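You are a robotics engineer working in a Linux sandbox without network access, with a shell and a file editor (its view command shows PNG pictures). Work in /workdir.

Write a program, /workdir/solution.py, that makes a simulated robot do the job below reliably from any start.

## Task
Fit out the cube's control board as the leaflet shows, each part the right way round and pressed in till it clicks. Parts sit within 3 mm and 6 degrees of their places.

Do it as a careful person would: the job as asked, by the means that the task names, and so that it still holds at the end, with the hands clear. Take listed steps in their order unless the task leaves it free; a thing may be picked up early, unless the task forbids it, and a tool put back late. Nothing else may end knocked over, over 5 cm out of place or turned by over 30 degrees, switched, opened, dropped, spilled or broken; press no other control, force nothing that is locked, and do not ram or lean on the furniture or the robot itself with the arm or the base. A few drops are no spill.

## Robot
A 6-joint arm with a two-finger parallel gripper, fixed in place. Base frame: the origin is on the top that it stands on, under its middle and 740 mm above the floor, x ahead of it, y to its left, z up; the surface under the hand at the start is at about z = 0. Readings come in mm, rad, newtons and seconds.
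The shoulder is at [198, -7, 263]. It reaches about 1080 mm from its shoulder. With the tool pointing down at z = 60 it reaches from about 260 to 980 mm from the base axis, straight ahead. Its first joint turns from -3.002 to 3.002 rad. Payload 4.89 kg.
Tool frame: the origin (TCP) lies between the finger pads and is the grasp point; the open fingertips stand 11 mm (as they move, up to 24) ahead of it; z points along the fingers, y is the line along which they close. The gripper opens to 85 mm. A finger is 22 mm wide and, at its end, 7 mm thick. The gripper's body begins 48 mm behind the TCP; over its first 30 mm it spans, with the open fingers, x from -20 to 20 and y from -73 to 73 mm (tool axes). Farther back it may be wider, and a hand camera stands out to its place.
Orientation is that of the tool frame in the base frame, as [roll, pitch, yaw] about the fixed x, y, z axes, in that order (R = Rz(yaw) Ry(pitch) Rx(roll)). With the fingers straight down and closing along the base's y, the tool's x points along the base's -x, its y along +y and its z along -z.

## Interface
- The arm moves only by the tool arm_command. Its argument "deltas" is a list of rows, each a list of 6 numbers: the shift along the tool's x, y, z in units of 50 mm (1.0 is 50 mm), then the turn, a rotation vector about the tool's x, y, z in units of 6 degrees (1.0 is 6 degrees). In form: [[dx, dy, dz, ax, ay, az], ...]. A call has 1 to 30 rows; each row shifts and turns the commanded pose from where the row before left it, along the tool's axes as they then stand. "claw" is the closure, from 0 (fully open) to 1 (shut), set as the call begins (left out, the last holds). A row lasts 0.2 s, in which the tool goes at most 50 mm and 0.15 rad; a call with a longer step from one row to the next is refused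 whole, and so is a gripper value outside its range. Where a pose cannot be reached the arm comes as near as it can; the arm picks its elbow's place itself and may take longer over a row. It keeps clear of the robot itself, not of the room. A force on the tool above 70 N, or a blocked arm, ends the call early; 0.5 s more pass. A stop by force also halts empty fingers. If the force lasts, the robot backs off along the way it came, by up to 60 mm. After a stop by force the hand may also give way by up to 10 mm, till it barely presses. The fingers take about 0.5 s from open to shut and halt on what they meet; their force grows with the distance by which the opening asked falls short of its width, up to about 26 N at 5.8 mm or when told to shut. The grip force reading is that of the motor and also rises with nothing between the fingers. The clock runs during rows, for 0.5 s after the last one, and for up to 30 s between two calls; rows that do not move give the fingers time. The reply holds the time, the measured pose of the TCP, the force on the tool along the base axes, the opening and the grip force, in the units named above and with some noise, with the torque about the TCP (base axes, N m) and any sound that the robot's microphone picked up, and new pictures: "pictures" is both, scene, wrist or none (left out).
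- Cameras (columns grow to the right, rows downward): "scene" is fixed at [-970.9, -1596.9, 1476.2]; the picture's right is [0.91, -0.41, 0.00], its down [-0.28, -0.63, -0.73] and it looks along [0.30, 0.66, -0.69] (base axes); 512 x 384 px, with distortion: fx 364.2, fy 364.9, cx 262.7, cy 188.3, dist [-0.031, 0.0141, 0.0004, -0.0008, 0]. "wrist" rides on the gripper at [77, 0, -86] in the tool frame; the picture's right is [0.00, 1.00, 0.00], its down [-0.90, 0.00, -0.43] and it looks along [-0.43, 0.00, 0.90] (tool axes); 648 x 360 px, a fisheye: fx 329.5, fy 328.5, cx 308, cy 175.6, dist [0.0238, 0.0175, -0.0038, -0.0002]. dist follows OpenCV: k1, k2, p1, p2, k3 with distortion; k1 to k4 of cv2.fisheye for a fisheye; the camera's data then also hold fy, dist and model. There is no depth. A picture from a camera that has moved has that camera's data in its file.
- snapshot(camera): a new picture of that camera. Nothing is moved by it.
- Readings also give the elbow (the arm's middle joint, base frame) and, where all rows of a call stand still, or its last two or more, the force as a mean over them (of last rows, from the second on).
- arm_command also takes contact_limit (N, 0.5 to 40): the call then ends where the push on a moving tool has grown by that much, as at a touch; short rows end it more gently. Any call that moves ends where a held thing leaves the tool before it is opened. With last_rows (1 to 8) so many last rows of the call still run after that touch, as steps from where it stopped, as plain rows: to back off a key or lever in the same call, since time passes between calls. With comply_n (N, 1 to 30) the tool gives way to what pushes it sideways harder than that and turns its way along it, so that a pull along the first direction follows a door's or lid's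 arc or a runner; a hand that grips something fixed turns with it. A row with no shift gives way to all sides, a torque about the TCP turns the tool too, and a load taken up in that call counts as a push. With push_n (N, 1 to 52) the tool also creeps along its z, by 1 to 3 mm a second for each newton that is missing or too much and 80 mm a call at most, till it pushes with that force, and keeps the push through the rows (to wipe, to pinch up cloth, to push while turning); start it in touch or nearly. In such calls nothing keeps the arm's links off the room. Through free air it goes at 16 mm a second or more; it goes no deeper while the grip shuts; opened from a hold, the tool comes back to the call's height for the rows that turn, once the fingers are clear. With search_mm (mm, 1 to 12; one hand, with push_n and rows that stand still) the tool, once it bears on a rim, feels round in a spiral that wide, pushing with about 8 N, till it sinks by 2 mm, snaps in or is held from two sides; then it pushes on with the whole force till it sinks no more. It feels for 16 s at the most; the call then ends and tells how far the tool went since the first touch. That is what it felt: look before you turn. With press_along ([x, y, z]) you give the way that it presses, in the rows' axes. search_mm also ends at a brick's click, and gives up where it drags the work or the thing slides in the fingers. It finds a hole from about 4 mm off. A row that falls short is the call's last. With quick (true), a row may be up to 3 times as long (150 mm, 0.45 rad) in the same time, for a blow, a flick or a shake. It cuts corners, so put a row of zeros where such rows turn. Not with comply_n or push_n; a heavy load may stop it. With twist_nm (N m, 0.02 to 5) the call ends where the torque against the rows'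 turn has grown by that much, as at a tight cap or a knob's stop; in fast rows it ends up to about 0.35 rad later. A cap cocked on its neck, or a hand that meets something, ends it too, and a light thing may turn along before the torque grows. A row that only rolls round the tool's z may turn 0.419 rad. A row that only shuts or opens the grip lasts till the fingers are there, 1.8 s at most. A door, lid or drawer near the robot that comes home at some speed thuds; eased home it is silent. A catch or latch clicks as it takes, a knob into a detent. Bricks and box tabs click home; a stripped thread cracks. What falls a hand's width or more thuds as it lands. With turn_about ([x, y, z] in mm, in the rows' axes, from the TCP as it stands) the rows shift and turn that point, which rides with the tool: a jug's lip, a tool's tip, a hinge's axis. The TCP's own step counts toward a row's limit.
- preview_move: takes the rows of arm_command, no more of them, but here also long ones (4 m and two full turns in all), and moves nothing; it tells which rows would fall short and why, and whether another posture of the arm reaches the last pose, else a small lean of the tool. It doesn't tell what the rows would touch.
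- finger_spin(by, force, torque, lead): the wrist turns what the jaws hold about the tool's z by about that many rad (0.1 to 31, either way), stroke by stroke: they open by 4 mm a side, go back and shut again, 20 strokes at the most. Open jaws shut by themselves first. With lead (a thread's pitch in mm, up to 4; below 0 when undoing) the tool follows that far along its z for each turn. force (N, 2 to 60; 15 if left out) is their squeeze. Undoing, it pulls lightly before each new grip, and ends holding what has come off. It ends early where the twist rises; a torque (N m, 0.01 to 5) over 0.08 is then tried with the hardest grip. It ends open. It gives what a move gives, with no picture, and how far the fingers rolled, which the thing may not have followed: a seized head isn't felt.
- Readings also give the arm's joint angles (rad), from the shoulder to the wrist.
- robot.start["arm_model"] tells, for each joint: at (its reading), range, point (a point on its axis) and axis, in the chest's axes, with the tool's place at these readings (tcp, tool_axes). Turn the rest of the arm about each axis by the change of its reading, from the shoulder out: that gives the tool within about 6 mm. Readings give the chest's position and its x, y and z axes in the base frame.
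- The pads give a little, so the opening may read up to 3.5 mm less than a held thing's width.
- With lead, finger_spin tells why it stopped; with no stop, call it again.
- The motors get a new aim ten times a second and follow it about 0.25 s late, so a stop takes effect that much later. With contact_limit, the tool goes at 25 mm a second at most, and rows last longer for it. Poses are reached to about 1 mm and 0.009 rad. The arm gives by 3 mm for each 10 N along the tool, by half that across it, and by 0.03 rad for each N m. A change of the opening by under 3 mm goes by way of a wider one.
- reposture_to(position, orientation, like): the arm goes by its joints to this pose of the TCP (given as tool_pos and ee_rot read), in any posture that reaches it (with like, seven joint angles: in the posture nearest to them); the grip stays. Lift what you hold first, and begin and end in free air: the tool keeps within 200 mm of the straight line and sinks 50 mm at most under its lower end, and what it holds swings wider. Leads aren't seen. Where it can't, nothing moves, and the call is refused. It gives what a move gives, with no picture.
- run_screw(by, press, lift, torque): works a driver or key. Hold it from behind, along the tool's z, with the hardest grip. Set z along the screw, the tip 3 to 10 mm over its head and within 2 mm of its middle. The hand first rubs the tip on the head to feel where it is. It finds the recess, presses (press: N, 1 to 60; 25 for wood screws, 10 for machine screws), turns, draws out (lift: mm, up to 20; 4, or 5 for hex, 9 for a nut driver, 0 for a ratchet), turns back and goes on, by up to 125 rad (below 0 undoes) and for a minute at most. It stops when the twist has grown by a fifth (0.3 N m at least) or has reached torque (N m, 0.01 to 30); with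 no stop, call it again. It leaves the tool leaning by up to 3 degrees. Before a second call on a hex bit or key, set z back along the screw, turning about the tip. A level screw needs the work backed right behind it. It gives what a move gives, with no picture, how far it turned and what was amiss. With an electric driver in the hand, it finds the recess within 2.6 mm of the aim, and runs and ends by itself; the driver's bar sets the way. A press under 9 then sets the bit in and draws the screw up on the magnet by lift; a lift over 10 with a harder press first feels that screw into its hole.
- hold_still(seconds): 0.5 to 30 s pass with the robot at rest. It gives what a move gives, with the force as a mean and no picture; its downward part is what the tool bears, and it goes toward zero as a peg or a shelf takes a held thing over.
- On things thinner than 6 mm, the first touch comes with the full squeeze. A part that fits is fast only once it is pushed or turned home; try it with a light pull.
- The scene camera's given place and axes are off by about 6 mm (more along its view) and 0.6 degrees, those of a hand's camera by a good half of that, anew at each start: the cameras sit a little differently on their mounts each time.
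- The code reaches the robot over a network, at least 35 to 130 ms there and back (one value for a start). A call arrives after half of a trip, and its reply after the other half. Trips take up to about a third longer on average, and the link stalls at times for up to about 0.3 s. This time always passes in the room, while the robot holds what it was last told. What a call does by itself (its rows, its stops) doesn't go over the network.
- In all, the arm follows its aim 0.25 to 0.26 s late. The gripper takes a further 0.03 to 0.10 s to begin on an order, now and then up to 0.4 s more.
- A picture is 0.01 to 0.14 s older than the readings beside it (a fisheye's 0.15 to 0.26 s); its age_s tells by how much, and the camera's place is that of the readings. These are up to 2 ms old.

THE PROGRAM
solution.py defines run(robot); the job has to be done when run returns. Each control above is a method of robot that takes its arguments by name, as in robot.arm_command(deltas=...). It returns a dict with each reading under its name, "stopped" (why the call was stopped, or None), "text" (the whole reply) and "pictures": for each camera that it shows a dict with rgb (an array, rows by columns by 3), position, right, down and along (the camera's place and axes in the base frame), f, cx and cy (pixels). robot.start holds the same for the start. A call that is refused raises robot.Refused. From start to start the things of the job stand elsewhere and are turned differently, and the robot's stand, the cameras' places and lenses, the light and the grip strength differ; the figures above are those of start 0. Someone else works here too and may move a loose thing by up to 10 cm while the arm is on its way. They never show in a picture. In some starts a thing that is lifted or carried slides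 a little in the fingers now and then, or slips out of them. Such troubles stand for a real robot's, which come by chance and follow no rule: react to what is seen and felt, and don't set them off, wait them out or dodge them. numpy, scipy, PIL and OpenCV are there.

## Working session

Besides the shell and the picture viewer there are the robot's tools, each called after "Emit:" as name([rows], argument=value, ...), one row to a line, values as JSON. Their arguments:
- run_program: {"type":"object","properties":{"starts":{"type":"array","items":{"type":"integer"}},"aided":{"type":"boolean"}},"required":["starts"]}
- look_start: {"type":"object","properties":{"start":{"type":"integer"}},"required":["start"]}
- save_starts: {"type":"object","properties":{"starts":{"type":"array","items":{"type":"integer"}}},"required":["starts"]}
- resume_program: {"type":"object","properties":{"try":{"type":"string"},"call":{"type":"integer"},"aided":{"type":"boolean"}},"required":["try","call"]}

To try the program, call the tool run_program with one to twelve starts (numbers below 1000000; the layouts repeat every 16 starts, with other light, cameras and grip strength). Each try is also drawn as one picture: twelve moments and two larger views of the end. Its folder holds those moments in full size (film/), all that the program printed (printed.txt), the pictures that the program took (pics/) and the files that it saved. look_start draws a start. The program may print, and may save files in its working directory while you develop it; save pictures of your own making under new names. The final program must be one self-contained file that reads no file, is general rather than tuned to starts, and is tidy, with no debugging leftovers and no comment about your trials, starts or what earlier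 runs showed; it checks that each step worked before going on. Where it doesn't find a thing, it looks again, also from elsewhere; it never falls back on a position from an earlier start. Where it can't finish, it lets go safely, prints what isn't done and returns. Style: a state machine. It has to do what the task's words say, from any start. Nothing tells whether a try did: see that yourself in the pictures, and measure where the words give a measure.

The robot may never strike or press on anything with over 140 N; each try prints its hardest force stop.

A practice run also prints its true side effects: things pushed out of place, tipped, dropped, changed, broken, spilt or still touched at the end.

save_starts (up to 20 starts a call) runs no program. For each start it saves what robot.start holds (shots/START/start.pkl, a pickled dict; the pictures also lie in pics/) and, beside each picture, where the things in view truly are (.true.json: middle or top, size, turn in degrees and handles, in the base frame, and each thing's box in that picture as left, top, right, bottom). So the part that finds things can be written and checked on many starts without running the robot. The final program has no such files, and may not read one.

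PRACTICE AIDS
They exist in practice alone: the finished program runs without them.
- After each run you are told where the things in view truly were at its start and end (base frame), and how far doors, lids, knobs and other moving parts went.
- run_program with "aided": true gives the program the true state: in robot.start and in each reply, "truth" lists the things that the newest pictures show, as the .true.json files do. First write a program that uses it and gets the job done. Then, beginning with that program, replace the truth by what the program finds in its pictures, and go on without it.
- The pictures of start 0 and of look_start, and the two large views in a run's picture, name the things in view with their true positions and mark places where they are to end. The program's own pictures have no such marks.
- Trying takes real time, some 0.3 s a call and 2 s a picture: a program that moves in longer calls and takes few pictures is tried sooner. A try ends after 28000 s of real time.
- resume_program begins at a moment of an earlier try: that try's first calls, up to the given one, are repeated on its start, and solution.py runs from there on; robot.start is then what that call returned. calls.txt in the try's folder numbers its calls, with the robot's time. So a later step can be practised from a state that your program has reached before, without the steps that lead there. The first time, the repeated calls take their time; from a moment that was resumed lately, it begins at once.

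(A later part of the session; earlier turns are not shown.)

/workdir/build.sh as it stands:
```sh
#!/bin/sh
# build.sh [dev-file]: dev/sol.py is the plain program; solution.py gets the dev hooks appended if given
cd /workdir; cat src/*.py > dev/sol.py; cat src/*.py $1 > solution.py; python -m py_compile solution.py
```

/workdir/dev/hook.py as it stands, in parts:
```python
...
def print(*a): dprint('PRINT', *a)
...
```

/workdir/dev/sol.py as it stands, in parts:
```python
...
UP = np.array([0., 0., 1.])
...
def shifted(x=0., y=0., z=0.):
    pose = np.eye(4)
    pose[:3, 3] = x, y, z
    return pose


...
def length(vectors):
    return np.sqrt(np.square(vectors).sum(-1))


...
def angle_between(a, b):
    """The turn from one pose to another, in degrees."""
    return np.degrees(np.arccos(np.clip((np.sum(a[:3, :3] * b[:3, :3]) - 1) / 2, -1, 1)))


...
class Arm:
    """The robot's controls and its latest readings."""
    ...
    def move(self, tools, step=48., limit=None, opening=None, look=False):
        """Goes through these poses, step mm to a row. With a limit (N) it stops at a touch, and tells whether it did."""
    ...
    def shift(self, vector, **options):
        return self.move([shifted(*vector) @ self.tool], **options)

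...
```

```bash
cd /workdir; cat src/70_grasps.py; cat dev/hook.py; cat dev/rv.py dev/sum.sh
```

```text
# ------------------------------------------------------------------------------ choosing grasps

Grasp = namedtuple('Grasp', 'cost tool width height')  # tool: in the part's frame; height: of the pads over its rest
Plan = namedtuple('Plan', 'cost grasp pick drop')
NO_PLAN = Plan(np.inf, None, None, None)
PICK_PLAYS, DROP_PLAYS = (14, 8, 5), (7, 4)
PAD_HALF_WIDTH = 11.


@functools.lru_cache(maxsize=None)
def grasps_for(kind, up):
    """The grasps of a part that has this direction of its own upward: a list for each direction of the hand."""
    up, low, high = unit(np.array(up)), kind.shape.low[0], kind.shape.high[0]
    centre, groups = (low + high) / 2, []
    rest = (kind.shape.corners @ up).min()
    top = (kind.shape.corners[0] @ up).max() - rest
    heights, offsets = np.meshgrid(np.arange(2.5, top - 2, 2) if top > 7.5 else [0.], np.arange(-24, 24.1), indexing='ij')
    for axis, side, lean in itertools.product((0, 1), (1, -1), range(-60, 61, 5)):
        closing = side * np.eye(3)[axis]
        if abs(closing @ up) > (.1 if kind.body.round and abs(up[2]) < .5 else .75):
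            continue
        half = (high - low) / 2 * (UP if kind.body.round else 1 - abs(closing))
        face = surface_points(Solid(None, False, -half, half), 1.)
        normal = unit(up - closing * (closing @ up))
        across = np.cross(normal, closing)
        axes = np.c_[across, closing, -normal] @ turned('y', lean)[:3, :3]
        width = round(high[axis] - low[axis], 1)
        dip = PAD_HALF_WIDTH * abs(axes[:, 0] @ up) + (width / 2 + 11) * abs(closing @ up)
        tips = ((rest + heights + dip - centre @ up) / (normal @ up))[..., None] * normal + offsets[..., None] * across
        on_pad = (face - tips[..., None, :]) @ axes
        inside = np.minimum(PAD_HALF_WIDTH - abs(on_pad[..., 0]), -on_pad[..., 2])
        bite, shares = inside.max(-1), (inside > 0) / np.maximum((inside > 0).sum(-1, keepdims=True), 1)
        middle = shares @ face
        spread = shares @ np.square(face).sum(1) - np.square(middle).sum(-1)
        costs = 9 / np.maximum(bite, .1) ** 2 + 6 / (spread + .1) + (length((middle + centre)[..., :2]) / (2 + length(half[:2]) / 4)) ** 2
        costs += np.where(bite > (3.4 if kind.stiff else 2.4), .5 / (1 + heights) + (offsets / 30) ** 2, np.inf)
        group = []
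        for i, best in enumerate(costs.argmin(1)):
            for j in best + np.array((0, -2, 2, -4, 4) if top <= 7.5 else (0, -3, 3, -7, 7)):
                if 0 <= j < costs.shape[1] and costs[i, j] < 6:
                    tool = shifted(*centre + tips[i, j] - fingertip(width) * axes[:, 2])
                    tool[:3, :3] = axes
                    group.append(Grasp(costs[i, j], tool, width, heights[i, j]))
        if group:
            groups.append(sorted(group, key=lambda grasp: grasp.cost))
    return groups


def grasps_at(kind, pose):
    return grasps_for(kind, tuple(pose[2, :3].round(2)))


class Site:
    """The poses that a part may have at one spot, each with its cost, and how the hand gets at them."""

    def __init__(self, room, kind, poses, plays, extras=0., straight=4.):
        self.room, self.kind, self.poses, self.plays, self.straight = room, kind, np.array(poses), plays, straight
        self.extras = extras + np.zeros(len(poses))
        self.estimates, self.accesses = {}, {}

    def estimate(self, groups, flip):
        """Roughly the least cost for each pose and each direction of the hand."""
        if (id(groups), flip) not in self.estimates:
            tools = self.poses[:, None] @ np.array([group[0].tool for group in groups])
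            width = min(group[0].width for group in groups)
            self.estimates[id(groups), flip] = self.room.pose_costs(tools, flip, width, 8) + self.extras[:, None]
        return self.estimates[id(groups), flip]

    def access(self, grasp, flip, estimates=None):
        if (id(grasp), flip) not in self.accesses:
            best, load = NO_ACCESS, apply(inverse(grasp.tool), self.kind.points)
            if estimates is None:
                estimates = self.room.pose_costs(self.poses @ grasp.tool, flip, grasp.width) + self.extras
            for index in np.argsort(estimates):
                if estimates[index] + .2 < best.cost:
                    pose = self.poses[index]
                    level = apply(pose, self.kind.shape.corners)[..., 2].min()
                    access = self.room.access(pose @ grasp.tool, flip, grasp.width, self.plays, level, load, self.straight)
                    best = min(best, access._replace(cost=access.cost + self.extras[index]), key=lambda option: option.cost)
            self.accesses[id(grasp), flip] = best
        return self.accesses[id(grasp), flip]


def lying_site(room, kind, pose):
    turns = kind.turns if kind.body.round and abs(pose[2, 2]) > .99 else kind.turns[:1]
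    return Site(room, kind, [pose @ turn for turn in turns[:3]], PICK_PLAYS)


def socket_site(room, place):
    """The part pushed home in its socket or, where the fingers have no room for that, most of the way."""
    kind, seated = place.kind, room.scene.seated_pose(place)
    shorts, extras = ((3,), (0,)) if kind.stiff else ((0, 3), (0, 1.5))
    poses = [shifted(z=short) @ seated @ turn for short in shorts for turn in kind.turns]
    return Site(room, kind, poses, DROP_PLAYS, np.repeat(extras, len(kind.turns)), kind.travel + 2)


def best_transfer(source, target, limit=np.inf):
    """The cheapest plan to take a part from one site to another in one grasp."""
    groups, best, options = grasps_at(source.kind, source.poses[0]), NO_PLAN, []
    for flip in FLIPS if groups else ():
        here, there = source.estimate(groups, flip), target.estimate(groups, flip)
        options += [(here[:, i].min() + there[:, i].min() + grasp.cost, grasp, flip, here[:, i], there[:, i])
                    for i in np.flatnonzero(here.min(0) + there.min(0) < limit) for grasp in groups[i]]
    for estimate, grasp, flip, here, there in sorted(options, key=lambda option: option[0]):
        if estimate + .4 > min(best.cost, limit):
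            break
        known, its = (source, here) if len(source.accesses) > len(target.accesses) else (target, there)
        if estimate - its.min() + known.access(grasp, flip, its).cost < min(best.cost, limit):
            pick, drop = source.access(grasp, flip, here), target.access(grasp, flip, there)
            best = min(best, Plan(grasp.cost + pick.cost + drop.cost, grasp, pick, drop), key=lambda plan: plan.cost)
    return best


def free_spots(room, near, count):
    """Points of the bare table where a part can be set down and taken up again with ease."""
    points = square(room.scene.table[:3, 3], 720, 20, 8).reshape(-1, 3)
    costs = (55 / np.maximum(room.elbow_room(points), 1)) ** 2 + length(points - near) / 600
    costs += ((length(points[:, :2] - SHOULDER[:2]) - 540) / 200) ** 2
    spots = []
    for _ in range(count):
        spots.append(points[costs.argmin()] * (1, 1, 0))
        costs[length(points - spots[-1]) < 110] = np.inf
    return spots


def lifting_cost(room, kind, pose):
    site = lying_site(room, kind, pose)
    return best_transfer(site, site).cost


def laid_out(spots, rests):
    return [flat_pose(*spot[:2], yaw) @ rest for spot in spots for rest in rests for yaw in range(0, 360, 30)]


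def plan_transfer(room, part, place):
    """A plan for the part, and whether it ends in the socket or only where a better grasp can be had."""
    def is_same(rest):
        return any((rest @ turn)[2, :3] @ part.pose[2, :3] > .98 for turn in kind.turns)

    def is_better(rest):
        return rest[2, 2] > part.pose[2, 2] + .3

    if part.wedged:
        return plan_levering(room, part), False
    kind = part.kind
    source, socket = lying_site(room, kind, part.pose), socket_site(room, place)
    direct = best_transfer(source, socket)
    if direct.cost < 4.5 or lifting_cost(room, kind, part.pose) == np.inf:
        return direct, True
    rests = [rest for rest in kind.rests if not (kind.top_heavy and abs(rest[2, 2]) > .9)]
    rests += [kind.resting(turned('x', 10) @ rest) for rest in rests if .2 < rest[2, 2] < .35]  # from there it settles
    spots, best, least = free_spots(room, (part.middle + socket.poses[0, :3, 3]) / 2, 3), None, direct.cost - 2
    righted = Site(room, kind, laid_out(spots[:1], [rest for rest in rests if is_better(rest)]), PICK_PLAYS)
    for rest in sorted(rests, key=lambda rest: -rest[2, 2] - .25 * is_same(rest)):
        for pose in laid_out(spots, [rest]):
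            stage = lying_site(room, kind, pose)
            onward = min(best_transfer(stage, socket, least - 1).cost, 60 - 10 * rest[2, 2] if is_better(rest) else np.inf)
            if min(onward, least) > 80 and len(righted.poses):
                onward = 80 + best_transfer(stage, righted, least - 81).cost
            plan = best_transfer(source, stage, least - onward) if onward < least else NO_PLAN
            if plan.cost + onward < least:
                best, least = plan, plan.cost + onward
        if least < (16 if is_better(rest) else np.inf):
            break
    return (best, False) if best else (direct, True)


def plan_set_down(room, kind, grasp):
    """The access to a free spot where the held part can be laid down as nearly as possible the way it is held."""
    held = tool_pose(room.joints) @ inverse(grasp.tool)
    rests = [rest @ turn for rest in kind.rests for turn in kind.turns[:2]]
    poses = laid_out(free_spots(room, held[:3, 3], 3), rests)
    extras = np.array([3. * (kind.top_heavy and abs(pose[2, 2]) > .9) + 1 - pose[2, 2] for pose in poses])
    site = Site(room, kind, poses + [shifted(z=4) @ pose for pose in poses], DROP_PLAYS, np.r_[extras, extras + 3])
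    return site.access(grasp, np.sign(room.joints[4]))


def pointing_at(room, point):
    """Poses of the shut hand whose lowest spot is at a point, as (cost, tool, flip), the cheapest first."""
    tools = hand_directions((15, 30, 45, 60), 30)
    corners = apply_each(tools, np.array([(x, y, fingertip(0)) for x in (-PAD_HALF_WIDTH, PAD_HALF_WIDTH) for y in (-7.5, 7.5)]))
    lowest = corners[..., 2:] < corners[..., 2:].min(1, keepdims=True) + .01
    tools[:, :3, 3] = point - (corners * lowest).sum(1) / lowest.sum(1)
    options = []
    for flip in FLIPS:
        travel = np.nan_to_num(abs(joints_for(tools, flip) - room.joints).sum(1)) / 8
        options += zip(room.pose_costs(tools, flip, 0) + travel, tools, [flip] * len(tools))
    return sorted((option for option in options if option[0] < np.inf), key=lambda option: option[0])


def plan_press(room, place):
    """The access for the shut fingertips to the crown of a part in its socket."""
    kind, seated, best = place.kind, room.scene.seated_pose(place), NO_ACCESS
    crown = apply(seated, kind.crown)
    taller = [solid for solid in kind.shape.solids if solid.high[2] > kind.crown[2] + .5]
    for cost, tool, flip in pointing_at(room, crown):
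        if cost < best.cost and not (taller and Shape(*taller).gaps(apply(inverse(seated) @ tool, hand_balls(0)[0])).min() < 1.5):
            access = room.access(tool, flip, 0, (.1,), crown[2])
            best = min(best, access._replace(cost=max(access.cost, cost)), key=lambda option: option.cost)
    return best


def plan_levering(room, part):
    """A plan that tips a part over its foot, along the holder's pockets and as far as there is room; best toward the holder's middle."""
    foot, holder = apply(part.pose, 3 * UP), room.scene.holder
    inward, angles = -np.sign(apply(inverse(holder), foot)[0]) * holder[:3, 1], np.radians(np.arange(-85, 86, 10))
    poses = np.array([twisted(foot + 4 * abs(angle) * UP, angle * inward) @ shifted(*-foot) @ part.pose for angle in angles])
    tipped = Site(room, part.kind, poses, DROP_PLAYS, 25 * abs(poses[:, 2, 2] - .1) + 4 * (angles < 0))
    return best_transfer(lying_site(room, part.kind, part.pose), tipped)


def possible_nudges(room, part, random):
    """Random accesses for the shut fingertips beside a part, each with a direction and how far it can push that way."""
    def free_travel(points, radii, way, least, most):
        return next((far for far in range(0, most, 2) if room.things_gap(points + (far + 2) * way, radii) < least), most)

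    points, (hand, radii) = apply(part.pose, part.kind.points), hand_balls(0)
    level, top = points[:, 2].min(), points[:, 2].max()
    core, no_room = part.middle + (points - part.middle) * (.6, .6, 1) + 2 * UP, np.zeros(len(points))  # its corners swerve
    least = min(room.things_gap(core, no_room), 1) - 1
    ways = [(way, free_travel(core, no_room, way, least, 60)) for way in (turned('z', side)[:3, 0] for side in range(0, 360, 10))]
    ways, hands = [(way, far) for way, far in ways for _ in range(far // 4)], pointing_at(room, part.middle)  # long ways more often
    for _ in range(15000 if ways and hands else 0):
        (way, far), (_, tool, flip) = ways[random.integers(len(ways))], hands[int(len(hands) * random.random() ** 2)]
        aside, height = random.normal(0, part.kind.shape.radius / 3), random.uniform(level + 1.5, max(top - 2, level + 1.5))
        tool = shifted(*aside * np.cross(way, UP) + (height - part.middle[2]) * UP) @ tool
        balls = apply(tool, hand)
        back, low = 0, balls[balls[:, 2] < top + 3]
        while (gap := min(part.gap(low).min(), part.gap(low + 5 * UP).min())) < 1.5:
            back, low = back + 2 - gap, low - (2 - gap) * way
        if back <= 4 or room.pose_costs(shifted(*-back * way) @ tool[None], flip, 0)[0] == np.inf:
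            continue
        if (far := free_travel(balls - (back + 2) * way, radii, way, 1, far + 4) - 4) > 3:
            access, end = (room.access(shifted(*ahead * way) @ tool, flip, 0, (.1,), level) for ahead in (-back, far + 2 - back))
            if access.cost + end.cost < np.inf:
                yield access._replace(cost=access.cost + (aside / 4) ** 2 + (height - level) / 4), way, far


def plan_nudge(room, part, random):
    """The access for the shut fingertips beside a part, and the shift that pushes it to where it has more room."""
    nudges, options, tried = possible_nudges(room, part, random), [], []
    for most_tried in (8, 16, 24):
        for access, way, most in itertools.islice(nudges, 40):
            for far in {min(most, far) for far in (16, 36, 60)}:
                middle = part.middle + far * way
                cramped = abs(length((middle - SHOULDER)[:2]) - 500) / 2 - 2 * min(room.elbow_room(middle + 5 * UP), 40) - far
                options.append((cramped + access.cost + random.normal(0, 3), access, (far + 2) * way))
        options.sort(key=lambda option: option[0])
        for _, access, push in options:
            if len(tried) < most_tried and all(length(push - other) > 5 for other in tried):
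                tried.append(push)
                if lifting_cost(room, part.kind, shifted(*push) @ part.pose) < 8:
                    return access, push
    return options[0][1:] if options else (NO_ACCESS, None)


def plan_board_slide(room, place, far):
    """The access for the shut fingertips at the board's edge, and the shift that gives the hand room at a cramped socket."""
    def socket_cost(shift):
        scene = copy.copy(room.scene)
        scene.board, scene.loose = shifted(*shift) @ board, []
        socket = socket_site(Room(scene, room.joints), place)
        return best_transfer(socket, socket).cost

    board, base = room.scene.board, BOARD.solids[1]
    others = [(STAND, np.eye(4))] + [(shape, pose) for shape, pose, _ in room.scene.things() if shape in (HOLDER, LEAFLET)]
    for axis, side in itertools.product((0, 1), (1, -1)) if far > 5 and socket_cost(0 * UP) > 14 else ():
        way = side * board[:3, axis]
        rim = apply(board, surface_points(base, 10)) + far * way
        if min(shape.gaps(apply(inverse(pose), rim)).min() for shape, pose in others) < 5 or socket_cost(far * way) > 14:
            continue
        for _, tool, flip in pointing_at(room, board[:3, 3] - (base.high[axis] + 17) * way + 2.5 * UP):
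            access = room.access(tool, flip, 0, (.1,), 0) if abs(tool[:3, 2] @ way) < .15 else NO_ACCESS
            push = (far + BOARD.gaps(apply(inverse(board) @ tool, hand_balls(0)[0])).min()) * way
            if access.cost + room.pose_costs(shifted(*push) @ tool[None], flip, 0)[0] < np.inf:
                return access, push
    return NO_ACCESS, None


# ---- dev hooks
import pickle, time, traceback
LOG = []
def dprint(*a):
    open('dev.txt', 'a').write(' '.join(map(str, a)) + '\n')
def pz(T): return np.r_[T[:3, 3], np.degrees(Rotation.from_matrix(T[:3, :3]).as_rotvec())].round(1).tolist()
class Spy:
    def __init__(s, r): s.r = r; s.start = r.start; s.Refused = r.Refused; s.keep(r.start, {})
    def keep(s, o, k):
        if 't' not in o: return o
        LOG.append(dict(o, args=k, pictures={c: {a: b for a, b in p.items() if a != 'rgb'} | {'png': cv2.imencode('.png', p['rgb'])[1]} for c, p in o['pictures'].items()}))
        dprint('   ', len(LOG) - 1, o['t'], len(k.get('deltas', [])), 'L%g' % k['contact_limit'] if 'contact_limit' in k else '', o['tool_pos'], o.get('mean force', o['ft_force']), 'w', o['grip_width'], 'PIC' if o['pictures'] else '', (o['stopped'] or '')[:17 if 'as was asked' in (o['stopped'] or '') else 150], o.get('heard', ''), [v for a, v in o.items() if a.startswith('out of') or 'search_mm' in k and isinstance(v, str) and a not in ('text', 'heard', 'stopped') and 'joints' not in a] or '')
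        return o
    def __getattr__(s, n): return lambda **k: s.keep(getattr(s.r, n)(**k), k)
STATES = []
STRESS = []; STRESS_BOARDS = []; DROPPED = set(); real_carry = Job.carry
def carry(self):
    if not STRESS or self.place in DROPPED: return real_carry(self)
    DROPPED.add(self.place); d = self.plan.drop; way = turned('z', self.random.uniform(0, 360))[:3, 0]; off = way * self.random.uniform(35, 75) + 4 * UP
    self.approach(d._replace(tool=shifted(*off) @ d.tool), look=False)
    self.arm.shift(-way * 40, step=20, opening=self.arm.opening + 14); self.arm.shift(UP * 15); self.arm.move([], opening=0)
    raise Setback('STRESS drop')
Job.carry = carry
def spy_state(name):
    f = getattr(Job, name)
    @functools.wraps(f)
    def g(self):
        sc = self.scene
        if LOG[-1]['t'] > TMAX or time.process_time() > TMAX / 2: raise KeyboardInterrupt('time')
        dprint('==', name, self.place and (PLACES.index(self.place), self.place.kind.name), 'call', len(LOG) - 1, 'cpu', round(time.process_time()))
        STATES.append(dict(name=name, call=len(LOG) - 1, lens=self.arm.lens.copy(), table=sc.table, board=sc.board, holder=sc.holder, leaflet=sc.leaflet, held=self.held, joints=self.arm.joints,
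                           loose=[(KINDS.index(p.kind), p.pose, p.doubt, p.quality, p.area) for p in sc.loose], filled=[PLACES.index(p) for p in sc.filled],
                           place=self.place and PLACES.index(self.place), part=self.part and (KINDS.index(self.part.kind), self.part.pose), pi=sc.loose.index(self.part) if self.part in sc.loose else None))
        try: r = f(self)
        except Setback as e: dprint('SETBACK', name, e); raise
        except Exception as e: dprint('SETBACK', name, 'BUG', repr(e)); dprint(traceback.format_exc()); raise
        if name == 'make_plan' and self.plan is NO_PLAN: dprint('plan NONE')
        elif name == 'make_plan':
            p = self.plan; dprint('plan', 'direct' if self.to_socket else 'STAGE', round(p.cost, 1), 'flip', p.pick.flip, 'lean', lean_of(p.pick.tool).round(), lean_of(p.drop.tool).round(), 'w', p.grasp.width, 'h', p.grasp.height, 'open', p.pick.opening, p.drop.opening, 'way', len(p.pick.way), len(p.drop.way))
        if name == 'take_stock': dprint('balance', self.arm.balance.round(2), 'lens', self.arm.lens.round(2), 'board', pz(sc.board), 'leaflet', pz(sc.leaflet), 'holder', sc.holder is not None and pz(sc.holder), 'n', len(sc.loose), 'missing', [k.name for k in KINDS if sc.missing(k)])
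        return r
    setattr(Job, name, g)
for n in 'orient survey calibrate take_stock choose search make_room look make_plan pick lever lift carry insert release set_down nudge press recover inspect finish'.split(): spy_state(n)
def spy_fn(name, fmt):
    f = globals()[name]
    def g(*a, **k):
        r = f(*a, **k); dprint('  ', name, None if r is None else fmt(r, *a)); return r
    globals()[name] = g
spy_fn('locate_part', lambda r, sc, part, P: (r.middle.round(1).tolist(), round(yaw_of(r.pose), 1), 'tilt', round(180 - lean_of(r.pose)), 'q', round(float(r.quality), 2), len(P)))
spy_fn('track_board', lambda r, sc, p, b, *a: pz(inverse(b) @ r))
spy_fn('slide_in_hand', lambda r, *a: r)
spy_fn('plan_nudge', lambda r, *a: r[1])
spy_fn('stands_in_socket', lambda r, *a: r)
ONLY = None; RESUME = None; TMAX = 2600; PATIENCE, LAST_PATIENCE = 12, 16; T0 = time.time(); real_print = print
def print(*a): dprint('PRINT', *a)
def run(robot):
    np.set_printoptions(legacy='1.25', suppress=True, linewidth=200)
    job = Job(Spy(robot))
    STRESS.extend(1 for t in robot.start.get('truth', []) if t['name'] == 'control board' and any(length(np.subtract(t['centre'][:2], b)) < 5 for b in STRESS_BOARDS))
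    if STRESS: globals().update(TMAX=3000)
    if ONLY:
        for i, p in enumerate(PLACES):
            if i not in ONLY: job.setbacks[p] = 99
    if RESUME:
        t = pickle.loads(RESUME); sc = job.scene; sc.table, sc.board, sc.holder, sc.leaflet = [t[k] for k in ('table', 'board', 'holder', 'leaflet')]
        sc.loose = [Part(KINDS[k], *r) for k, *r in t['loose']]; sc.filled = {PLACES[i] for i in t['filled']}; job.arm.lens[:] = t['lens']; job.arm.clicks = len(sc.filled)
        globals().update(find_table=lambda data: sc.table, TMAX=TMAX + LOG[-1]['t']); job.setbacks['x'] = 0; job.orient(); job.arm.move([], look=True); job.unseen *= .1; job.orient = job.choose
    try: job.run()
    except BaseException: real_print(traceback.format_exc()[-100:])
    real_print('open', [i for i, p in enumerate(PLACES) if p not in job.scene.filled], 'real', round(time.time() - T0), 'calls', len(LOG), 't', LOG[-1]['t'], 'cpu', round(time.process_time()))
    pickle.dump(LOG, open('log.pkl', 'wb')); pickle.dump(STATES, open('states.pkl', 'wb'))
from dv import *
class Run:
    def __init__(s,name):
        s.dir=(glob.glob(f'/workdir/runs/{name}') or glob.glob(f'/workdir/runs/{name}*'))[0]; s.L=pickle.load(open(s.dir+'/log.pkl','rb')); s.S=pickle.load(open(s.dir+'/states.pkl','rb')); s.lens=s.S[-1]['lens']; s.balance=np.ones(3,F32)
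        sc=Scene(); sc.table=s.S[-1]['table']; c=square(sc.table[:3,3],720,20,8).reshape(-1,3); s.cells=c[sc.on_table(c,20)&(STAND.gaps(c)>40)]
        i=next(i for i,o in enumerate(s.L) if i and 'wrist' in o['pictures']); s.balance[:]=colour_balance(s.pic(i),s.cells)
    def pic(s,i):
        o=s.L[i]; d=o['pictures']['wrist']; return Picture(dict(d,rgb=cv2.imdecode(d['png'],1)),s.lens,s.balance,toolof(o),np.delete(o['joint angles'],2),o['grip_width'])
    def state(s,call,name=None): return [t for t in s.S if t['call']<=call and name in(None,t['name'])][-1]
    def scene(s,t):
        if isinstance(t,int): t=s.state(t)
        sc=Scene(); sc.table,sc.board,sc.holder,sc.leaflet=[t[k] for k in('table','board','holder','leaflet')]
        sc.loose=[Part(KINDS[k],*r) for k,*r in t['loose']]; sc.filled={PLACES[i] for i in t['filled']}
        part=sc.loose[t['pi']] if t['pi'] is not None else t['part'] and Part(KINDS[t['part'][0]],t['part'][1])
        return sc,part,None if t['place'] is None else PLACES[t['place']]
    def pics(s,*names):
        """(state, next state, call) for each picture taken in such states"""
        return [(a,b,i) for a,b in zip(s.S,s.S[1:]) if a['name'] in names for i in range(a['call']+1,b['call']+1) if 'wrist' in s.L[i]['pictures']]
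    def truth(s,i,kind,near):
        T=[t for t in s.L[i].get('truth',[]) if NAMES.get(t['name']) is kind and length(np.array(t['centre'])-near)<25]
        return T and (T[0]['centre'],T[0]['yaw'],T[0]['tilt'])
def crop(p,shape,pose,size=160,text='',r=8,edges=True):
    q=Patch(p,apply(pose,shape.middle),shape.radius+r,(shape.radius+r)/size*2)
    return overlay(shape,pose if edges else shifted(0,0,-9999),q,size,text)
#!/bin/sh
# sum.sh RUNINDEX : clicks and setbacks of each try
for d in /workdir/runs/$1_start*; do r=${d##*/}; echo "## ${r#*start} snaps $(grep -o snap $d/dev.txt | wc -l) pops $(grep -o ' pop' $d/dev.txt | wc -l) nudges $(grep -c plan_nudge $d/dev.txt) search $(grep -c '== search' $d/dev.txt) setdown $(grep -c '== set_down' $d/dev.txt) inspect $(grep -c '== inspect' $d/dev.txt)"; sh /workdir/dev/ev.sh $r | sed 's/stopped in row [0-9]*: the held thing left.*/DROP/; s/[\x27(),]//g' | cut -c1-130 | head -${2:-12}; done
```

```bash
cd /workdir; grep -n -A14 "== make_room" runs/044_start3*/dev.txt | grep -B3 -A10 "L20" | head -70 | cut -c1-190; cat runs/044_start3*/printed.txt | tail -20 | cut -c1-300
```

```text
159-    77 315.4 12  [102.0, -251.3, 81.6] [-0.09, -0.43, -0.39] w 0.2 PIC   
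160-   track_board [-0.6, -0.6, 0.0, 0.0, 0.0, -0.1]
161-    78 318.4 11 L6 [101.0, -251.5, 29.9] [-0.2, -0.4, -0.1] w 0.2    
162-    79 320.5 18 L20 [112.6, -252.3, 32.1] [-1.0, -1.0, 4.3] w 0.2  stopped in row 8:  
163-    80 321.5 2  [101.0, -249.9, 27.6] [-0.3, 0.2, -0.5] w 0.2    
164-    81 322.9 4  [103.0, -252.2, 82.7] [-0.1, 0.5, 0.7] w 0.2    
165-    82 326.4 14  [247.5, -224.8, 111.0] [0.29, -0.3, -0.24] w 85.3 PIC   
166-   track_board None
167-    83 328.8 6  [236.0, -214.7, 138.7] [0.0, -0.03, 0.14] w 85.3 PIC   
168-   track_board [0.7, 0.3, 0.0, 0.0, 0.0, 0.2]
169:== make_room (3, 'display') call 83 cpu 79
170-    84 334.6 15  [115.6, -252.2, 91.0] [0.5, -0.6, -0.3] w 0.0 PIC   ["row 13 (row 13: the arm would meet the robot's body; short by 14.0 mm and 0.052 rad)"]
171-SETBACK make_room the arm fell short of a pose
172-PRINT make_room: the arm fell short of a pose
--
176-    85 336.9 4  [101.5, -251.3, 81.8] [-0.15, 0.02, -0.27] w 0.0 PIC   
177-   track_board [-0.2, 0.1, 0.0, 0.0, 0.0, -0.3]
178-    86 339.8 11 L6 [101.5, -250.7, 30.0] [0.8, -0.6, -0.3] w 0.0    
179-    87 342.1 15 L20 [113.8, -251.6, 32.5] [0.1, 0.3, 8.1] w 0.0  stopped in row 8:  
180-    88 343.1 2  [102.3, -249.5, 27.4] [0.2, -0.3, -0.4] w 0.0    
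181-    89 344.5 4  [101.4, -251.2, 81.5] [0.2, 0.1, 0.7] w 0.0    
182-    90 348.1 14  [249.1, -224.9, 113.3] [0.41, 0.32, 0.26] w 85.4 PIC   
183-   track_board None
184-    91 350.2 5  [236.8, -215.6, 138.9] [0.02, 0.21, -0.08] w 85.4 PIC   
185-   track_board [0.3, -0.4, 0.0, 0.0, 0.0, 0.1]
186:== make_room (3, 'display') call 91 cpu 84
187-    92 355.7 14  [117.8, -251.5, 88.8] [0.2, 0.0, -0.2] w 0.0 PIC   ["row 11 (row 11: the arm would meet the robot's body; short by 5.0 mm and 0.017 rad)"]
188-SETBACK make_room the arm fell short of a pose
189-PRINT make_room: the arm fell short of a pose
--
193-    93 358.1 4  [102.9, -250.5, 81.8] [0.0, -0.12, -0.12] w 0.0 PIC   
194-   track_board [-0.3, -0.4, 0.0, 0.0, 0.0, -0.2]
195-    94 361.1 11 L6 [101.7, -250.3, 29.3] [-0.1, 0.0, -0.2] w 0.0    
196-    95 363.3 12 L20 [114.2, -250.8, 32.8] [-1.6, 0.3, 4.0] w 0.0  stopped in row 8:  
197-    96 364.3 2  [102.8, -249.7, 27.5] [-0.3, -0.3, 0.6] w 0.0    
198-    97 365.7 4  [102.6, -251.3, 81.5] [-0.5, -0.4, -0.1] w 0.0    
199-    98 369.2 14  [249.0, -225.1, 113.4] [0.3, 0.02, -0.23] w 84.5 PIC   
200-   track_board None
201-    99 371.4 5  [237.2, -215.4, 139.9] [-0.03, -0.02, -0.1] w 84.5 PIC   
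202-   track_board [1.7, 0.8, 0.0, 0.0, 0.0, 0.1]
203:== make_room (3, 'display') call 99 cpu 89
204-    100 377.2 14  [120.0, -250.5, 89.8] [0.2, 0.0, 0.0] w 0.0 PIC   ["row 11 (row 11: the arm would meet the robot's body; short by 6.0 mm and 0.017 rad)"]
205-SETBACK make_room the arm fell short of a pose
206-PRINT make_room: the arm fell short of a pose
--
211-   track_board [-0.5, -0.2, 0.0, 0.0, 0.0, 0.1]
212-    102 383.1 10 L6 [107.0, -295.1, 32.3] [0.5, 1.1, -1.5] w 0.0    
213-    103 385.5 9 L6 [102.3, -251.1, 30.2] [0.7, -0.1, -1.1] w 0.0    
214-    104 387.9 9 L20 [114.3, -252.0, 32.6] [-2.1, -0.3, 4.6] w 0.0  stopped in row 9:  
215-    105 388.8 2  [103.2, -249.1, 27.2] [0.7, -0.7, 0.5] w 0.0    
216-    106 390.8 7  [106.5, -294.6, 80.7] [-0.1, -0.8, -0.2] w 0.0    
217-    107 392.5 4  [120.0, -249.6, 89.2] [0.2, 0.3, 0.3] w 0.0    
218-SETBACK make_room there is no free way
219-PRINT make_room: there is no free way
220-== recover (3, 'display') call 107 cpu 92
221-== choose (3, 'display') call 107 cpu 92
222:== make_room (3, 'display') call 107 cpu 92
223-    108 395.9 6  [115.3, -295.6, 83.1] [0.2, -0.29, 0.25] w 0.0 PIC   
224-   track_board None
open [3, 4, 5, 6, 7, 8, 9, 10, 11, 12, 13, 14, 15, 16, 17, 18] real 659 calls 120 t 452.8 cpu 219
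```

```bash
cd /workdir; cat src/20_things.py
```

```text
# -------------------------------------------------------------------------------- the job's things
# Every part's frame has its origin under its plug and, once the part is seated, the board's axes:
# x to the right and y upward in the leaflet's view from above.

TABLE_SIZE = np.array([1200., 800.])
BOARD_TOP, HOLDER_TOP = 16.6, 10.


def shell(paint, width, depth, x=0., y=0., keyed=False, height=8.):
    """The socket for a plug of this width and depth; a keyed one has a gap in its wall at +y."""
    wall, inner = 1.6, width + .8
    far_wall = [(inner / 2 - 2, side * (inner / 4 + 1)) for side in (-1, 1)] if keyed else [(inner, 0)]
    return ([box(paint, wall, depth + 4, 0, height, x + side * (inner + wall) / 2, y) for side in (-1, 1)]
            + [box(paint, size, wall, 0, height, x + at, y + depth / 2 + 1.2) for size, at in far_wall]
            + [box(paint, inner, wall, 0, height, x, y - depth / 2 - 1.2), box('black', inner, depth + .8, 0, .1, x, y)])


class Kind:
    """A sort of part. body is the solid that the fingers hold, crown the point that is pressed."""

    def __init__(self, name, body, others, socket, places, crown, seat=0., symmetry=1, top_heavy=False, stiff=False):
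        self.name, self.body, self.places, self.seat = name, body, places, seat
        self.top_heavy, self.stiff = top_heavy, stiff
        self.turns = [turned('z', 360 * i / symmetry) for i in range(symmetry)]
        self.shape, self.socket, self.crown = Shape(body, *others), Shape(*socket), np.array(crown, float)
        self.points = np.vstack([surface_points(solid, 6) for solid in self.shape.solids])
        self.travel = self.socket.high[:, 2].max() - seat

    def resting(self, tilt):
        """The pose in which the part, tilted like this, rests on z = 0 with its middle over the origin."""
        x, y, _ = apply(tilt, self.shape.middle)
        return shifted(-x, -y, -apply(tilt, self.shape.corners)[..., 2].min()) @ tilt

    def rests(self):
        """The ways in which the part can lie: the faces of its hull that have its middle over them."""
        points = self.shape.corners.reshape(-1, 3)
        weight = (self.shape.middle + self.shape.corners[0].mean(0)) / 2
        rests = []
        for *normal, offset in sorted(ConvexHull(points).equations.tolist(), key=lambda plane: -np.dot(plane, (*weight, 1))):
            tilt = turned('x', np.degrees(np.arccos(-normal[2]))) @ turned('z', np.degrees(np.arctan2(-normal[0], 1e-9 - normal[1])))
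            face = cv2.convexHull(apply(tilt, points[points @ normal + offset > -.15])[:, :2].astype(F32))
            known = any((rest @ turn)[2, :3] @ normal < -.985 for rest in rests for turn in self.turns)
            if not known and cv2.pointPolygonTest(face, apply(tilt, weight)[:2].tolist(), True) > 1:
                rests.append(self.resting(tilt))
        return rests


def module(name, paint, size, half_pitch, lengths, fittings, places, crown, crosswise=False):
    """A small circuit board on a long and a short header."""
    headers = [(5, n, side * half_pitch, 0) for n, side in zip(lengths, (-1, 1))]
    if crosswise:
        headers = [(depth, width, 0, -x) for width, depth, x, _ in headers]
    feet = [box('black', width - .4, depth - .4, 0, 9.5, x, y) for width, depth, x, y in headers]
    sockets = [solid for header in headers for solid in shell('black', *header)]
    return Kind(name, box(paint, *size, 9.5, 11.05), feet + fittings, sockets, places, crown, stiff=True)


def capacitor(diameter, top, y):
    return [rod('black', diameter, 11, top - .1, 0, y), rod('steel', diameter, top - .1, top, 0, y)]


def terminal_block(name, paint, poles, places):
    others = [box(paint, 5 * poles - .3, 6.7, 0, 9.4), box(paint, 3, 1.8, 1, 9.4, 0, 4.25)]
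    for x in 5 * (np.arange(poles) - (poles - 1) / 2):
        others += [rod('steel', 3.6, 23.9, 23.91, x, -2), box('black', 3.2, .01, 11.8, 16.8, x, -7.9)]
    return Kind(name, box(paint, 5 * poles + 1.9, 13.8, 9.4, 23.9, 0, -1), others,
                shell('white', 5 * poles, 7, keyed=True), places, (0, 0, 24))


def row(y):
    return [(x, y) for x in (-122, -76, -30)]


KINDS = (  # in the order of the leaflet's steps
    module('processor', 'charcoal', (31.6, 58), 11, (48, 36),
           [box('steel', 16, 22, 11, 14.3, 0, 11.8), box('steel', 9, 8, 11, 14.2, 0, -25), box('black', 8, 8, 11, 12.3, 0, -9)],
           [(72, -14)], (0, 0, 14.3)),
    module('gyro', 'purple', (25.8, 25.7), 8, (18, 10),
           [box('black', 8.2, 8.2, 11, 13.3, 0, -1.9), box('white', 5.6, 2, 11, 11.1, 0, 7.3), box('white', 2.6, 2.6, 11, 11.1, 0, 9.6)],
           [(22, -54)], (0, 0, 13.5)),
    module('regulator', 'green', (27.8, 45.7), 9, (36, 24),
           [box('charcoal', 12.2, 12.2, 11, 18.2), *capacitor(7.6, 22.2, 15), *capacitor(7.6, 22.2, -15)],
           [(22, 12)], (0, 0, 18.2)),
    module('display', 'white', (37.8, 37.9), 13.5, (28, 16),
           [box('charcoal', 35, 23.6, 11, 15, 0, 4.2), box('orange', 12, 9, 11, 11.3, 0, -12)],
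           [(119, -48)], (0, 0, 15), crosswise=True),
    module('radio', 'blue', (25.8, 39.8), 8, (26, 16), [box('steel', 11, 17.9, 11, 14.4, 0, -4)], [(121, 46)], (0, 0, 14.4)),
    module('driver', 'red', (27.8, 35.8), 9, (28, 18),
           [box('fins', 12.9, 18.4, 11, 13.2, 0, -5.2), *capacitor(6.2, 20, 11.4)]
           + [box('fins', 1.15, 18.4, 13.2, 25, 2.93 * i, -5.2) for i in range(-2, 3)], row(-8), (0, 0, 25)),
    Kind('fuse', box('yellow', 18.4, 3.9, 8.3, 18.5), [box('yellow', 18.8, 5.3, 18.5, 21), box('steel', 14.5, 1.5, 0, 8.3)],
         shell('white', 14.8, 1.5), row(36), (0, 0, 21), symmetry=2, top_heavy=True),
    terminal_block('green block', 'lime', 3, row(68)),
    Kind('relay', box('teal', 19.7, 15.5, 9.4, 26), [box('black', 13.8, 10.2, 0, 9.4), box('black', 3, 1.8, 1, 9.4, 0, 6)],
         shell('white', 14.3, 10.5, keyed=True), [(72, 62)], (0, 0, 26)),
    terminal_block('orange block', 'orange', 2, [(22, 68)]),
    Kind('knob', rod('grey', 18.2, .01, 15.8), [rod('black', 6.5, 0, .01)],
         [box('steel', 13.8, 13.8, 0, 6.8), rod('steel', 8.5, 6.8, 9.4), rod('steel', 5, 9.4, 21)],
         row(-58), (0, 0, 16), seat=10.4, symmetry=12),
)
PROCESSOR, GYRO, REGULATOR, DISPLAY, RADIO, DRIVER, FUSE, GREEN_BLOCK, RELAY, ORANGE_BLOCK, KNOB = KINDS


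def moved(solid, x, y, z):
    return solid._replace(low=np.add(solid.low, (x, y, z)), high=np.add(solid.high, (x, y, z)))


BOARD = Shape(box('green', 290, 170, 15, BOARD_TOP), box('grey', 304, 184, 0, 5),
              *[moved(solid, *place, BOARD_TOP) for kind in KINDS for place in kind.places for solid in kind.socket.solids])
POCKETS = ([(FUSE, x, -45) for x in (-42, 0, 42)] + [(GREEN_BLOCK, x, 0) for x in (-42, 0, 42)]
           + [(ORANGE_BLOCK, -42, 45), (RELAY, 42, 45)])
HOLDER = Shape(box('tray', 128, 136, 0, HOLDER_TOP),
               *[moved(solid, x, y, 9)._replace(paint='tray') for kind, x, y in POCKETS for solid in kind.socket.solids[:-1]])
LEAFLET = Shape(box('white', 420, 160, 0, 325, 0, 80))  # the panel and the space under it, from its front edge
LEAFLET_LEAN = turned('x', -35)
```

```bash
cd /workdir; cat dev/resume.py; ls runs | tail -5; sed -n 76,82p runs/044_start3*/calls.txt | cut -c1-160; cat > dev/probe.py <<'E'

def run(robot):
    np.set_printoptions(legacy='1.25', suppress=True, linewidth=200)
    arm = Arm(robot); start = arm.tool
    def board():
        r = robot.snapshot(camera='scene')
        return [(t['centre'], t['yaw']) for t in r.get('truth', []) if t['name'] == 'control board']
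    print(start.round(2), board())
    for i in range(1, 12):
        st = arm.move([shifted(4 * i + 6, 0, 0) @ start], step=1.2, limit=40)
        print(i, st, arm.tool[:3, 3].round(1), arm.force, round(np.degrees(angle_between(start, arm.tool)) if angle_between(start, arm.tool) < .2 else angle_between(start, arm.tool), 2))
    st = arm.move([shifted(50, 0, 0) @ start], step=1.5, limit=40)
    print(st, arm.tool[:3, 3].round(1), arm.force)
    print(board())
E
./build.sh dev/probe.py
```

```text
import sys,pickle,os
# resume.py RUN call [ONLY] : builds solution.py that goes on from 'choose' with the state known at that call
S=pickle.load(open(f'/workdir/runs/{sys.argv[1]}/states.pkl','rb')); t=[t for t in S if t['call']<=int(sys.argv[2])][-1]
h=open('/workdir/dev/hook.py').read().replace('ONLY = None; RESUME = None;',f'ONLY = {sys.argv[3] if len(sys.argv)>3 else None}; RESUME = {pickle.dumps(t)!r};')
open('/workdir/dev/hook1.py','w').write(h); os.system('/workdir/build.sh dev/hook1.py')
043_start3
044_start1011
044_start1027
044_start1059
044_start3
76 312.5 s arm_command
77 315.4 s arm_command
78 318.4 s arm_command
79 320.5 s arm_command
80 321.5 s arm_command
81 322.9 s arm_command
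82 326.4 s arm_command
```

Emit:
resume_program(try="044_start3", call=78, aided=true)

```text
start 3: the program crashed; ended at 329 s after 6 calls; force stops 1, the hardest at 72 N; side effects: none; picture: runs/045_start3/film.png
truly, at the start (base frame, mm): control board middle [270.0, -250.0, 19.0], turned 180.0 degrees; black processor module middle [563.0, -466.0, 7.0], turned 168.0 degrees; green regulator module middle [553.0, -273.0, 11.0], turned 45.0 degrees; purple gyro module middle [216.0, -94.0, 7.0], turned 91.0 degrees; blue radio module middle [667.0, -137.0, 7.0], turned 61.0 degrees; white display module middle [685.0, -348.0, 8.0], turned 139.0 degrees; red driver module middle [518.0, -390.0, 13.0], turned -122.0 degrees; red driver module middle [364.0, -72.0, 13.0], turned -111.0 degrees; red driver module middle [508.0, -143.0, 13.0], turned -172.0 degrees; yellow fuse middle [248.0, -45.0, 2.0], turned -24.0 degrees; yellow fuse middle [307.0, -88.0, 2.0], turned -154.0 degrees; green terminal block middle [328.0, -373.0, 12.0], turned -104.0 degrees; green terminal block middle [176.0, -29.0, 7.0], turned -141.0 degrees; green terminal block middle [21.0, -259.0, 22.0], turned 114.0 degrees; orange terminal block middle [58.0, -388.0, 7.0], turned 19.0 degrees; teal relay middle [201.0, -376.0, 13.0], turned 107.0 degrees
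truly, at the end (base frame, mm): control board middle [282.0, -250.0, 19.0], turned 180.0 degrees; black processor module middle [210.0, -237.0, 25.0], turned -180.0 degrees; green regulator module middle [260.0, -263.0, 28.0], turned 180.0 degrees; purple gyro module middle [260.0, -196.0, 23.0], turned -180.0 degrees; blue radio module middle [667.0, -137.0, 7.0], turned 61.0 degrees; white display module middle [685.0, -348.0, 8.0], turned 139.0 degrees; red driver module middle [518.0, -390.0, 13.0], turned -122.0 degrees; red driver module middle [364.0, -72.0, 13.0], turned -111.0 degrees; red driver module middle [508.0, -143.0, 13.0], turned -172.0 degrees; yellow fuse middle [307.0, -88.0, 2.0], turned -154.0 degrees; green terminal block middle [21.0, -259.0, 22.0], turned 114.0 degrees; orange terminal block middle [58.0, -388.0, 7.0], turned 19.0 degrees; connector holder middle [3.0, -215.0, 9.0], turned 180.0 degrees; leaflet middle [253.0, -509.0, 133.0], turned -179.0 degrees
[[  -0.5     0.86   -0.    101.  ]
 [   0.75    0.44    0.5  -251.5 ]
 [   0.43    0.25   -0.87   29.8 ]
 [   0.      0.      0.      1.  ]] [([270.0, -250.0, 19.0], -180.0)]
1 False [ 108.1 -252.1   30.1] [-14.2   1.4   0.4] 1.02
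2 False [ 114.1 -252.3   32.7] [-15.9   0.   10.1] 0.23
3 False [ 115.3 -252.4   33.1] [-30.8   2.1  21.5] 0.61
4 False [ 120.8 -252.7   33.2] [-37.6   0.5  35.5] 0.21
Traceback (most recent call last):
  File "solution.py", line 2312, in run
    st = arm.move([shifted(4 * i + 6, 0, 0) @ start], step=1.2, limit=40)
  File "solution.py", line 1765, in move
    raise Setback(self.stopped or 'the arm fell short of a pose')
<run_path>.Setback: stopped in row 6: the force on the tool passed its limit at 72 N (the readings are from after the stop); the commanded pose is now the measured one
```

```bash
cd /workdir; cat > dev/probe.py <<'E'

def run(robot):
    np.set_printoptions(legacy='1.25', suppress=True, linewidth=200)
    arm = Arm(robot); arm.shift(5 * UP); start = arm.tool
    def board():
        r = robot.snapshot(camera='scene')
        return [(t['centre'], t['yaw']) for t in r.get('truth', []) if t['name'] == 'control board']
    for x in (14, 18, 22, 26, 30, 50):
        st = arm.move([shifted(x, 0, 0) @ start], step=2, limit=30)
        print(x, st, arm.tool[:3, 3].round(1), arm.force)
        if length(arm.force) > 35: break
    print(board())
E
./build.sh dev/probe.py; cat dev/t_slide.py
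```

```text
from t_plan import *
for s in map(int,sys.argv[1:]):
    sc=true_scene(s); q=joints_for(toolof(load(f'00[78]_start{s}')[0]),1); out=[]; t0=time.time()
    for place in PLACES:
        room=Room(sc,q); a,push=plan_board_slide(room,place,38); so=socket_site(room,place); out.append(round(best_transfer(so,so).cost,1))
        if a.cost<np.inf: print('  ',place.kind.name,a.cost,a.tool,a.flip,a.way,push); sc.board=shifted(*38*unit(push))@sc.board
        sc.filled.add(place)
    print(s,np.array(out),round(time.time()-t0),flush=True)
```

Emit:
resume_program(try="044_start3", call=78, aided=true)

```text
start 3: the program ran to its end; ended at 329 s after 8 calls; force stops 0; side effects: ctl board is still touched; picture: runs/046_start3/film.png
truly, at the start (base frame, mm): control board middle [270.0, -250.0, 19.0], turned 180.0 degrees; black processor module middle [563.0, -466.0, 7.0], turned 168.0 degrees; green regulator module middle [553.0, -273.0, 11.0], turned 45.0 degrees; purple gyro module middle [216.0, -94.0, 7.0], turned 91.0 degrees; blue radio module middle [667.0, -137.0, 7.0], turned 61.0 degrees; white display module middle [685.0, -348.0, 8.0], turned 139.0 degrees; red driver module middle [518.0, -390.0, 13.0], turned -122.0 degrees; red driver module middle [364.0, -72.0, 13.0], turned -111.0 degrees; red driver module middle [508.0, -143.0, 13.0], turned -172.0 degrees; yellow fuse middle [248.0, -45.0, 2.0], turned -24.0 degrees; yellow fuse middle [307.0, -88.0, 2.0], turned -154.0 degrees; green terminal block middle [328.0, -373.0, 12.0], turned -104.0 degrees; green terminal block middle [176.0, -29.0, 7.0], turned -141.0 degrees; green terminal block middle [21.0, -259.0, 22.0], turned 114.0 degrees; orange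 terminal block middle [58.0, -388.0, 7.0], turned 19.0 degrees; teal relay middle [201.0, -376.0, 13.0], turned 107.0 degrees
truly, at the end (base frame, mm): control board middle [305.0, -250.0, 19.0], turned 180.0 degrees; black processor module middle [233.0, -236.0, 25.0], turned -180.0 degrees; green regulator module middle [282.0, -262.0, 28.0], turned 180.0 degrees; purple gyro module middle [283.0, -196.0, 23.0], turned 180.0 degrees; blue radio module middle [667.0, -137.0, 7.0], turned 61.0 degrees; white display module middle [685.0, -348.0, 8.0], turned 139.0 degrees; red driver module middle [518.0, -390.0, 13.0], turned -122.0 degrees; red driver module middle [364.0, -72.0, 13.0], turned -111.0 degrees; red driver module middle [508.0, -143.0, 13.0], turned -172.0 degrees; yellow fuse middle [248.0, -45.0, 2.0], turned -24.0 degrees; yellow fuse middle [307.0, -88.0, 2.0], turned -154.0 degrees; green terminal block middle [21.0, -259.0, 22.0], turned 114.0 degrees; orange terminal block middle [58.0, -388.0, 7.0], turned 19.0 degrees; connector holder middle [3.0, -215.0, 9.0], turned 180.0 degrees; leaflet middle [253.0, -509.0, 133.0], turned -179.0 degrees
14 False [ 114.6 -251.5   34.3] [-0.2  0.1 -0.4]
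18 False [ 115.8 -252.    35.6] [-13.6   1.8  -1.2]
22 False [ 122.4 -252.6   35.7] [-15.3  -1.2   2.4]
26 False [ 126.9 -251.9   34.7] [-17.3  -1.4   5.1]
30 False [ 131.5 -250.5   34.1] [-14.   -1.6   0.2]
50 False [ 149.5 -250.6   34.9] [-15.4   0.3   1.4]
[([305.0, -250.0, 19.0], 180.0)]
```

```bash
cd /workdir; grep -n -m1 -B32 -A28 "SETBACK press" runs/044_start3/dev.txt | cut -c1-170
```

```text
26-== look (0, 'processor') call 14 cpu 28
27-    15 96.9 25  [558.7, -476.2, 73.1] [0.38, -0.21, -0.24] w 85.1 PIC   
28-   locate_part ([563.0, -466.1, 7.2], 168.1, 'tilt', 0, 'q', 0.7, 1)
29-== make_plan (0, 'processor') call 15 cpu 30
30-plan direct 1.1 flip 1 lean 15.0 15.0 w 58.0 h 2.5 open 72.0 65.0 way 3 3
31-== pick (0, 'processor') call 15 cpu 30
32-    16 105.4 28  [564.0, -469.9, 98.6] [0.6, 0.2, -0.5] w 72.3    
33-    17 109.0 15  [567.0, -467.3, 75.7] [0.21, -0.06, -0.2] w 72.3 PIC   
34-   locate_part ([562.8, -466.1, 7.2], 168.5, 'tilt', 0, 'q', 0.7, 2)
35-    18 113.2 10 L6 [566.0, -467.7, 27.8] [-1.0, 0.4, -0.4] w 72.3    
36-    19 114.6 4 L3 [566.9, -466.9, 24.8] [-0.2, 0.5, 0.5] w 72.3    
37-    20 116.2 2  [567.3, -466.9, 25.0] [-0.01, -0.25, -0.18] w 57.9    
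38-== lift (0, 'processor') call 20 cpu 32
39-    21 117.6 4  [567.1, -466.9, 74.9] [0.1, 0.3, 0.2] w 57.9    
40-== carry (0, 'processor') call 21 cpu 32
41-    22 124.3 28  [268.3, -123.7, 78.5] [0.4, 0.9, -0.9] w 57.9    
42-    23 126.9 10  [201.8, -234.1, 75.7] [-0.48, -0.11, 0.12] w 57.9 PIC   
43-   slide_in_hand 0.0
44-   track_board [0.3, -0.4, 0.0, 0.0, 0.0, -0.0]
45-== insert (0, 'processor') call 23 cpu 33
46-    24 128.9 5 L6 [201.9, -236.6, 54.1] [-0.7, 0.0, -0.6] w 57.9    
47-    25 132.6 17 L12 [203.4, -236.3, 43.5] [0.4, -1.0, -3.4] w 57.9  stopped in row 15  
48-== release (0, 'processor') call 25 cpu 33
49-    26 134.2 2  [203.4, -236.3, 43.5] [0.02, -0.37, 0.11] w 65.3    
50-    27 135.7 5  [200.9, -234.3, 76.4] [-0.32, -0.07, 0.07] w 65.3 PIC   
51-   stands_in_socket True
52-== press (0, 'processor') call 27 cpu 33
53-    28 137.3 1  [193.8, -235.6, 77.7] [0.2, -0.1, 0.0] w 0.0    
54-    29 138.5 3 L6 [193.1, -236.0, 66.3] [0.7, -0.1, -0.4] w 0.0    
55-    30 140.9 11 L4 [193.3, -235.6, 59.1] [0.1, 0.4, 1.1] w 0.0  stopped in row 9:  
56-    31 144.5 15 L36 [193.3, -233.7, 53.4] [1.0, 3.5, 0.8] w 0.0  stopped in row 15 snap 
57-    32 145.7 3  [193.7, -237.8, 77.0] [-0.9, -0.5, -0.1] w 0.0   pop 
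58:SETBACK press the processor does not click home
59-PRINT press: the processor does not click home
60-== recover (0, 'processor') call 32 cpu 33
61-== choose (0, 'processor') call 32 cpu 33
62-== make_room (0, 'processor') call 32 cpu 33
63-== look (0, 'processor') call 32 cpu 33
64-    33 149.2 13  [209.5, -258.6, 87.1] [0.07, -0.18, -0.01] w 84.8 PIC   
65-   track_board [-0.3, 0.4, 0.0, 0.0, 0.0, -0.1]
66-   locate_part ([195.7, -254.9, 31.3], -10.0, 'tilt', 75, 'q', -0.03, 1)
67-== look (0, 'processor') call 33 cpu 35
68-    34 156.5 28  [217.3, -255.0, 93.4] [-0.8, 0.2, 0.3] w 84.8    
69-    35 157.8 4  [188.3, -258.6, 87.0] [-0.49, 0.37, 0.04] w 84.8 PIC   
70-   track_board [0.0, -0.1, 0.0, 0.0, 0.0, 0.2]
71-   locate_part ([193.6, -277.3, 29.2], -165.7, 'tilt', 46, 'q', 0.38, 2)
72-== look (0, 'processor') call 35 cpu 43
73-    36 170.7 21  [196.2, -267.8, 94.7] [-0.07, 0.3, 0.1] w 84.8 PIC   
74-   track_board [0.3, -0.3, 0.0, 0.0, 0.0, -0.0]
75-   locate_part ([193.3, -279.9, 23.8], -157.6, 'tilt', 0, 'q', 0.56, 3)
76-== make_plan (0, 'processor') call 36 cpu 53
77-plan direct 2.9 flip 1 lean 10.0 10.0 w 31.6 h 6.5 open 45.6 38.6 way 3 3
78-== pick (0, 'processor') call 36 cpu 54
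79-    37 184.0 10  [197.4, -288.7, 83.4] [0.0, 0.22, 0.24] w 46.2 PIC   
80-   locate_part ([193.3, -280.0, 23.8], -157.7, 'tilt', 0, 'q', 0.59, 4)
81-    38 197.5 7 L6 [196.5, -289.2, 51.9] [0.5, -0.6, 0.8] w 46.2    
82-    39 198.8 4 L3 [197.3, -289.2, 48.7] [0.2, 0.2, -1.0] w 46.2    
83-    40 200.0 2  [197.2, -289.2, 48.8] [0.17, -0.01, 0.1] w 32.0    
84-== lift (0, 'processor') call 40 cpu 66
85-    41 201.2 3  [197.4, -288.7, 83.6] [0.5, -0.1, -0.9] w 32.0    
86-== carry (0, 'processor') call 41 cpu 66
```

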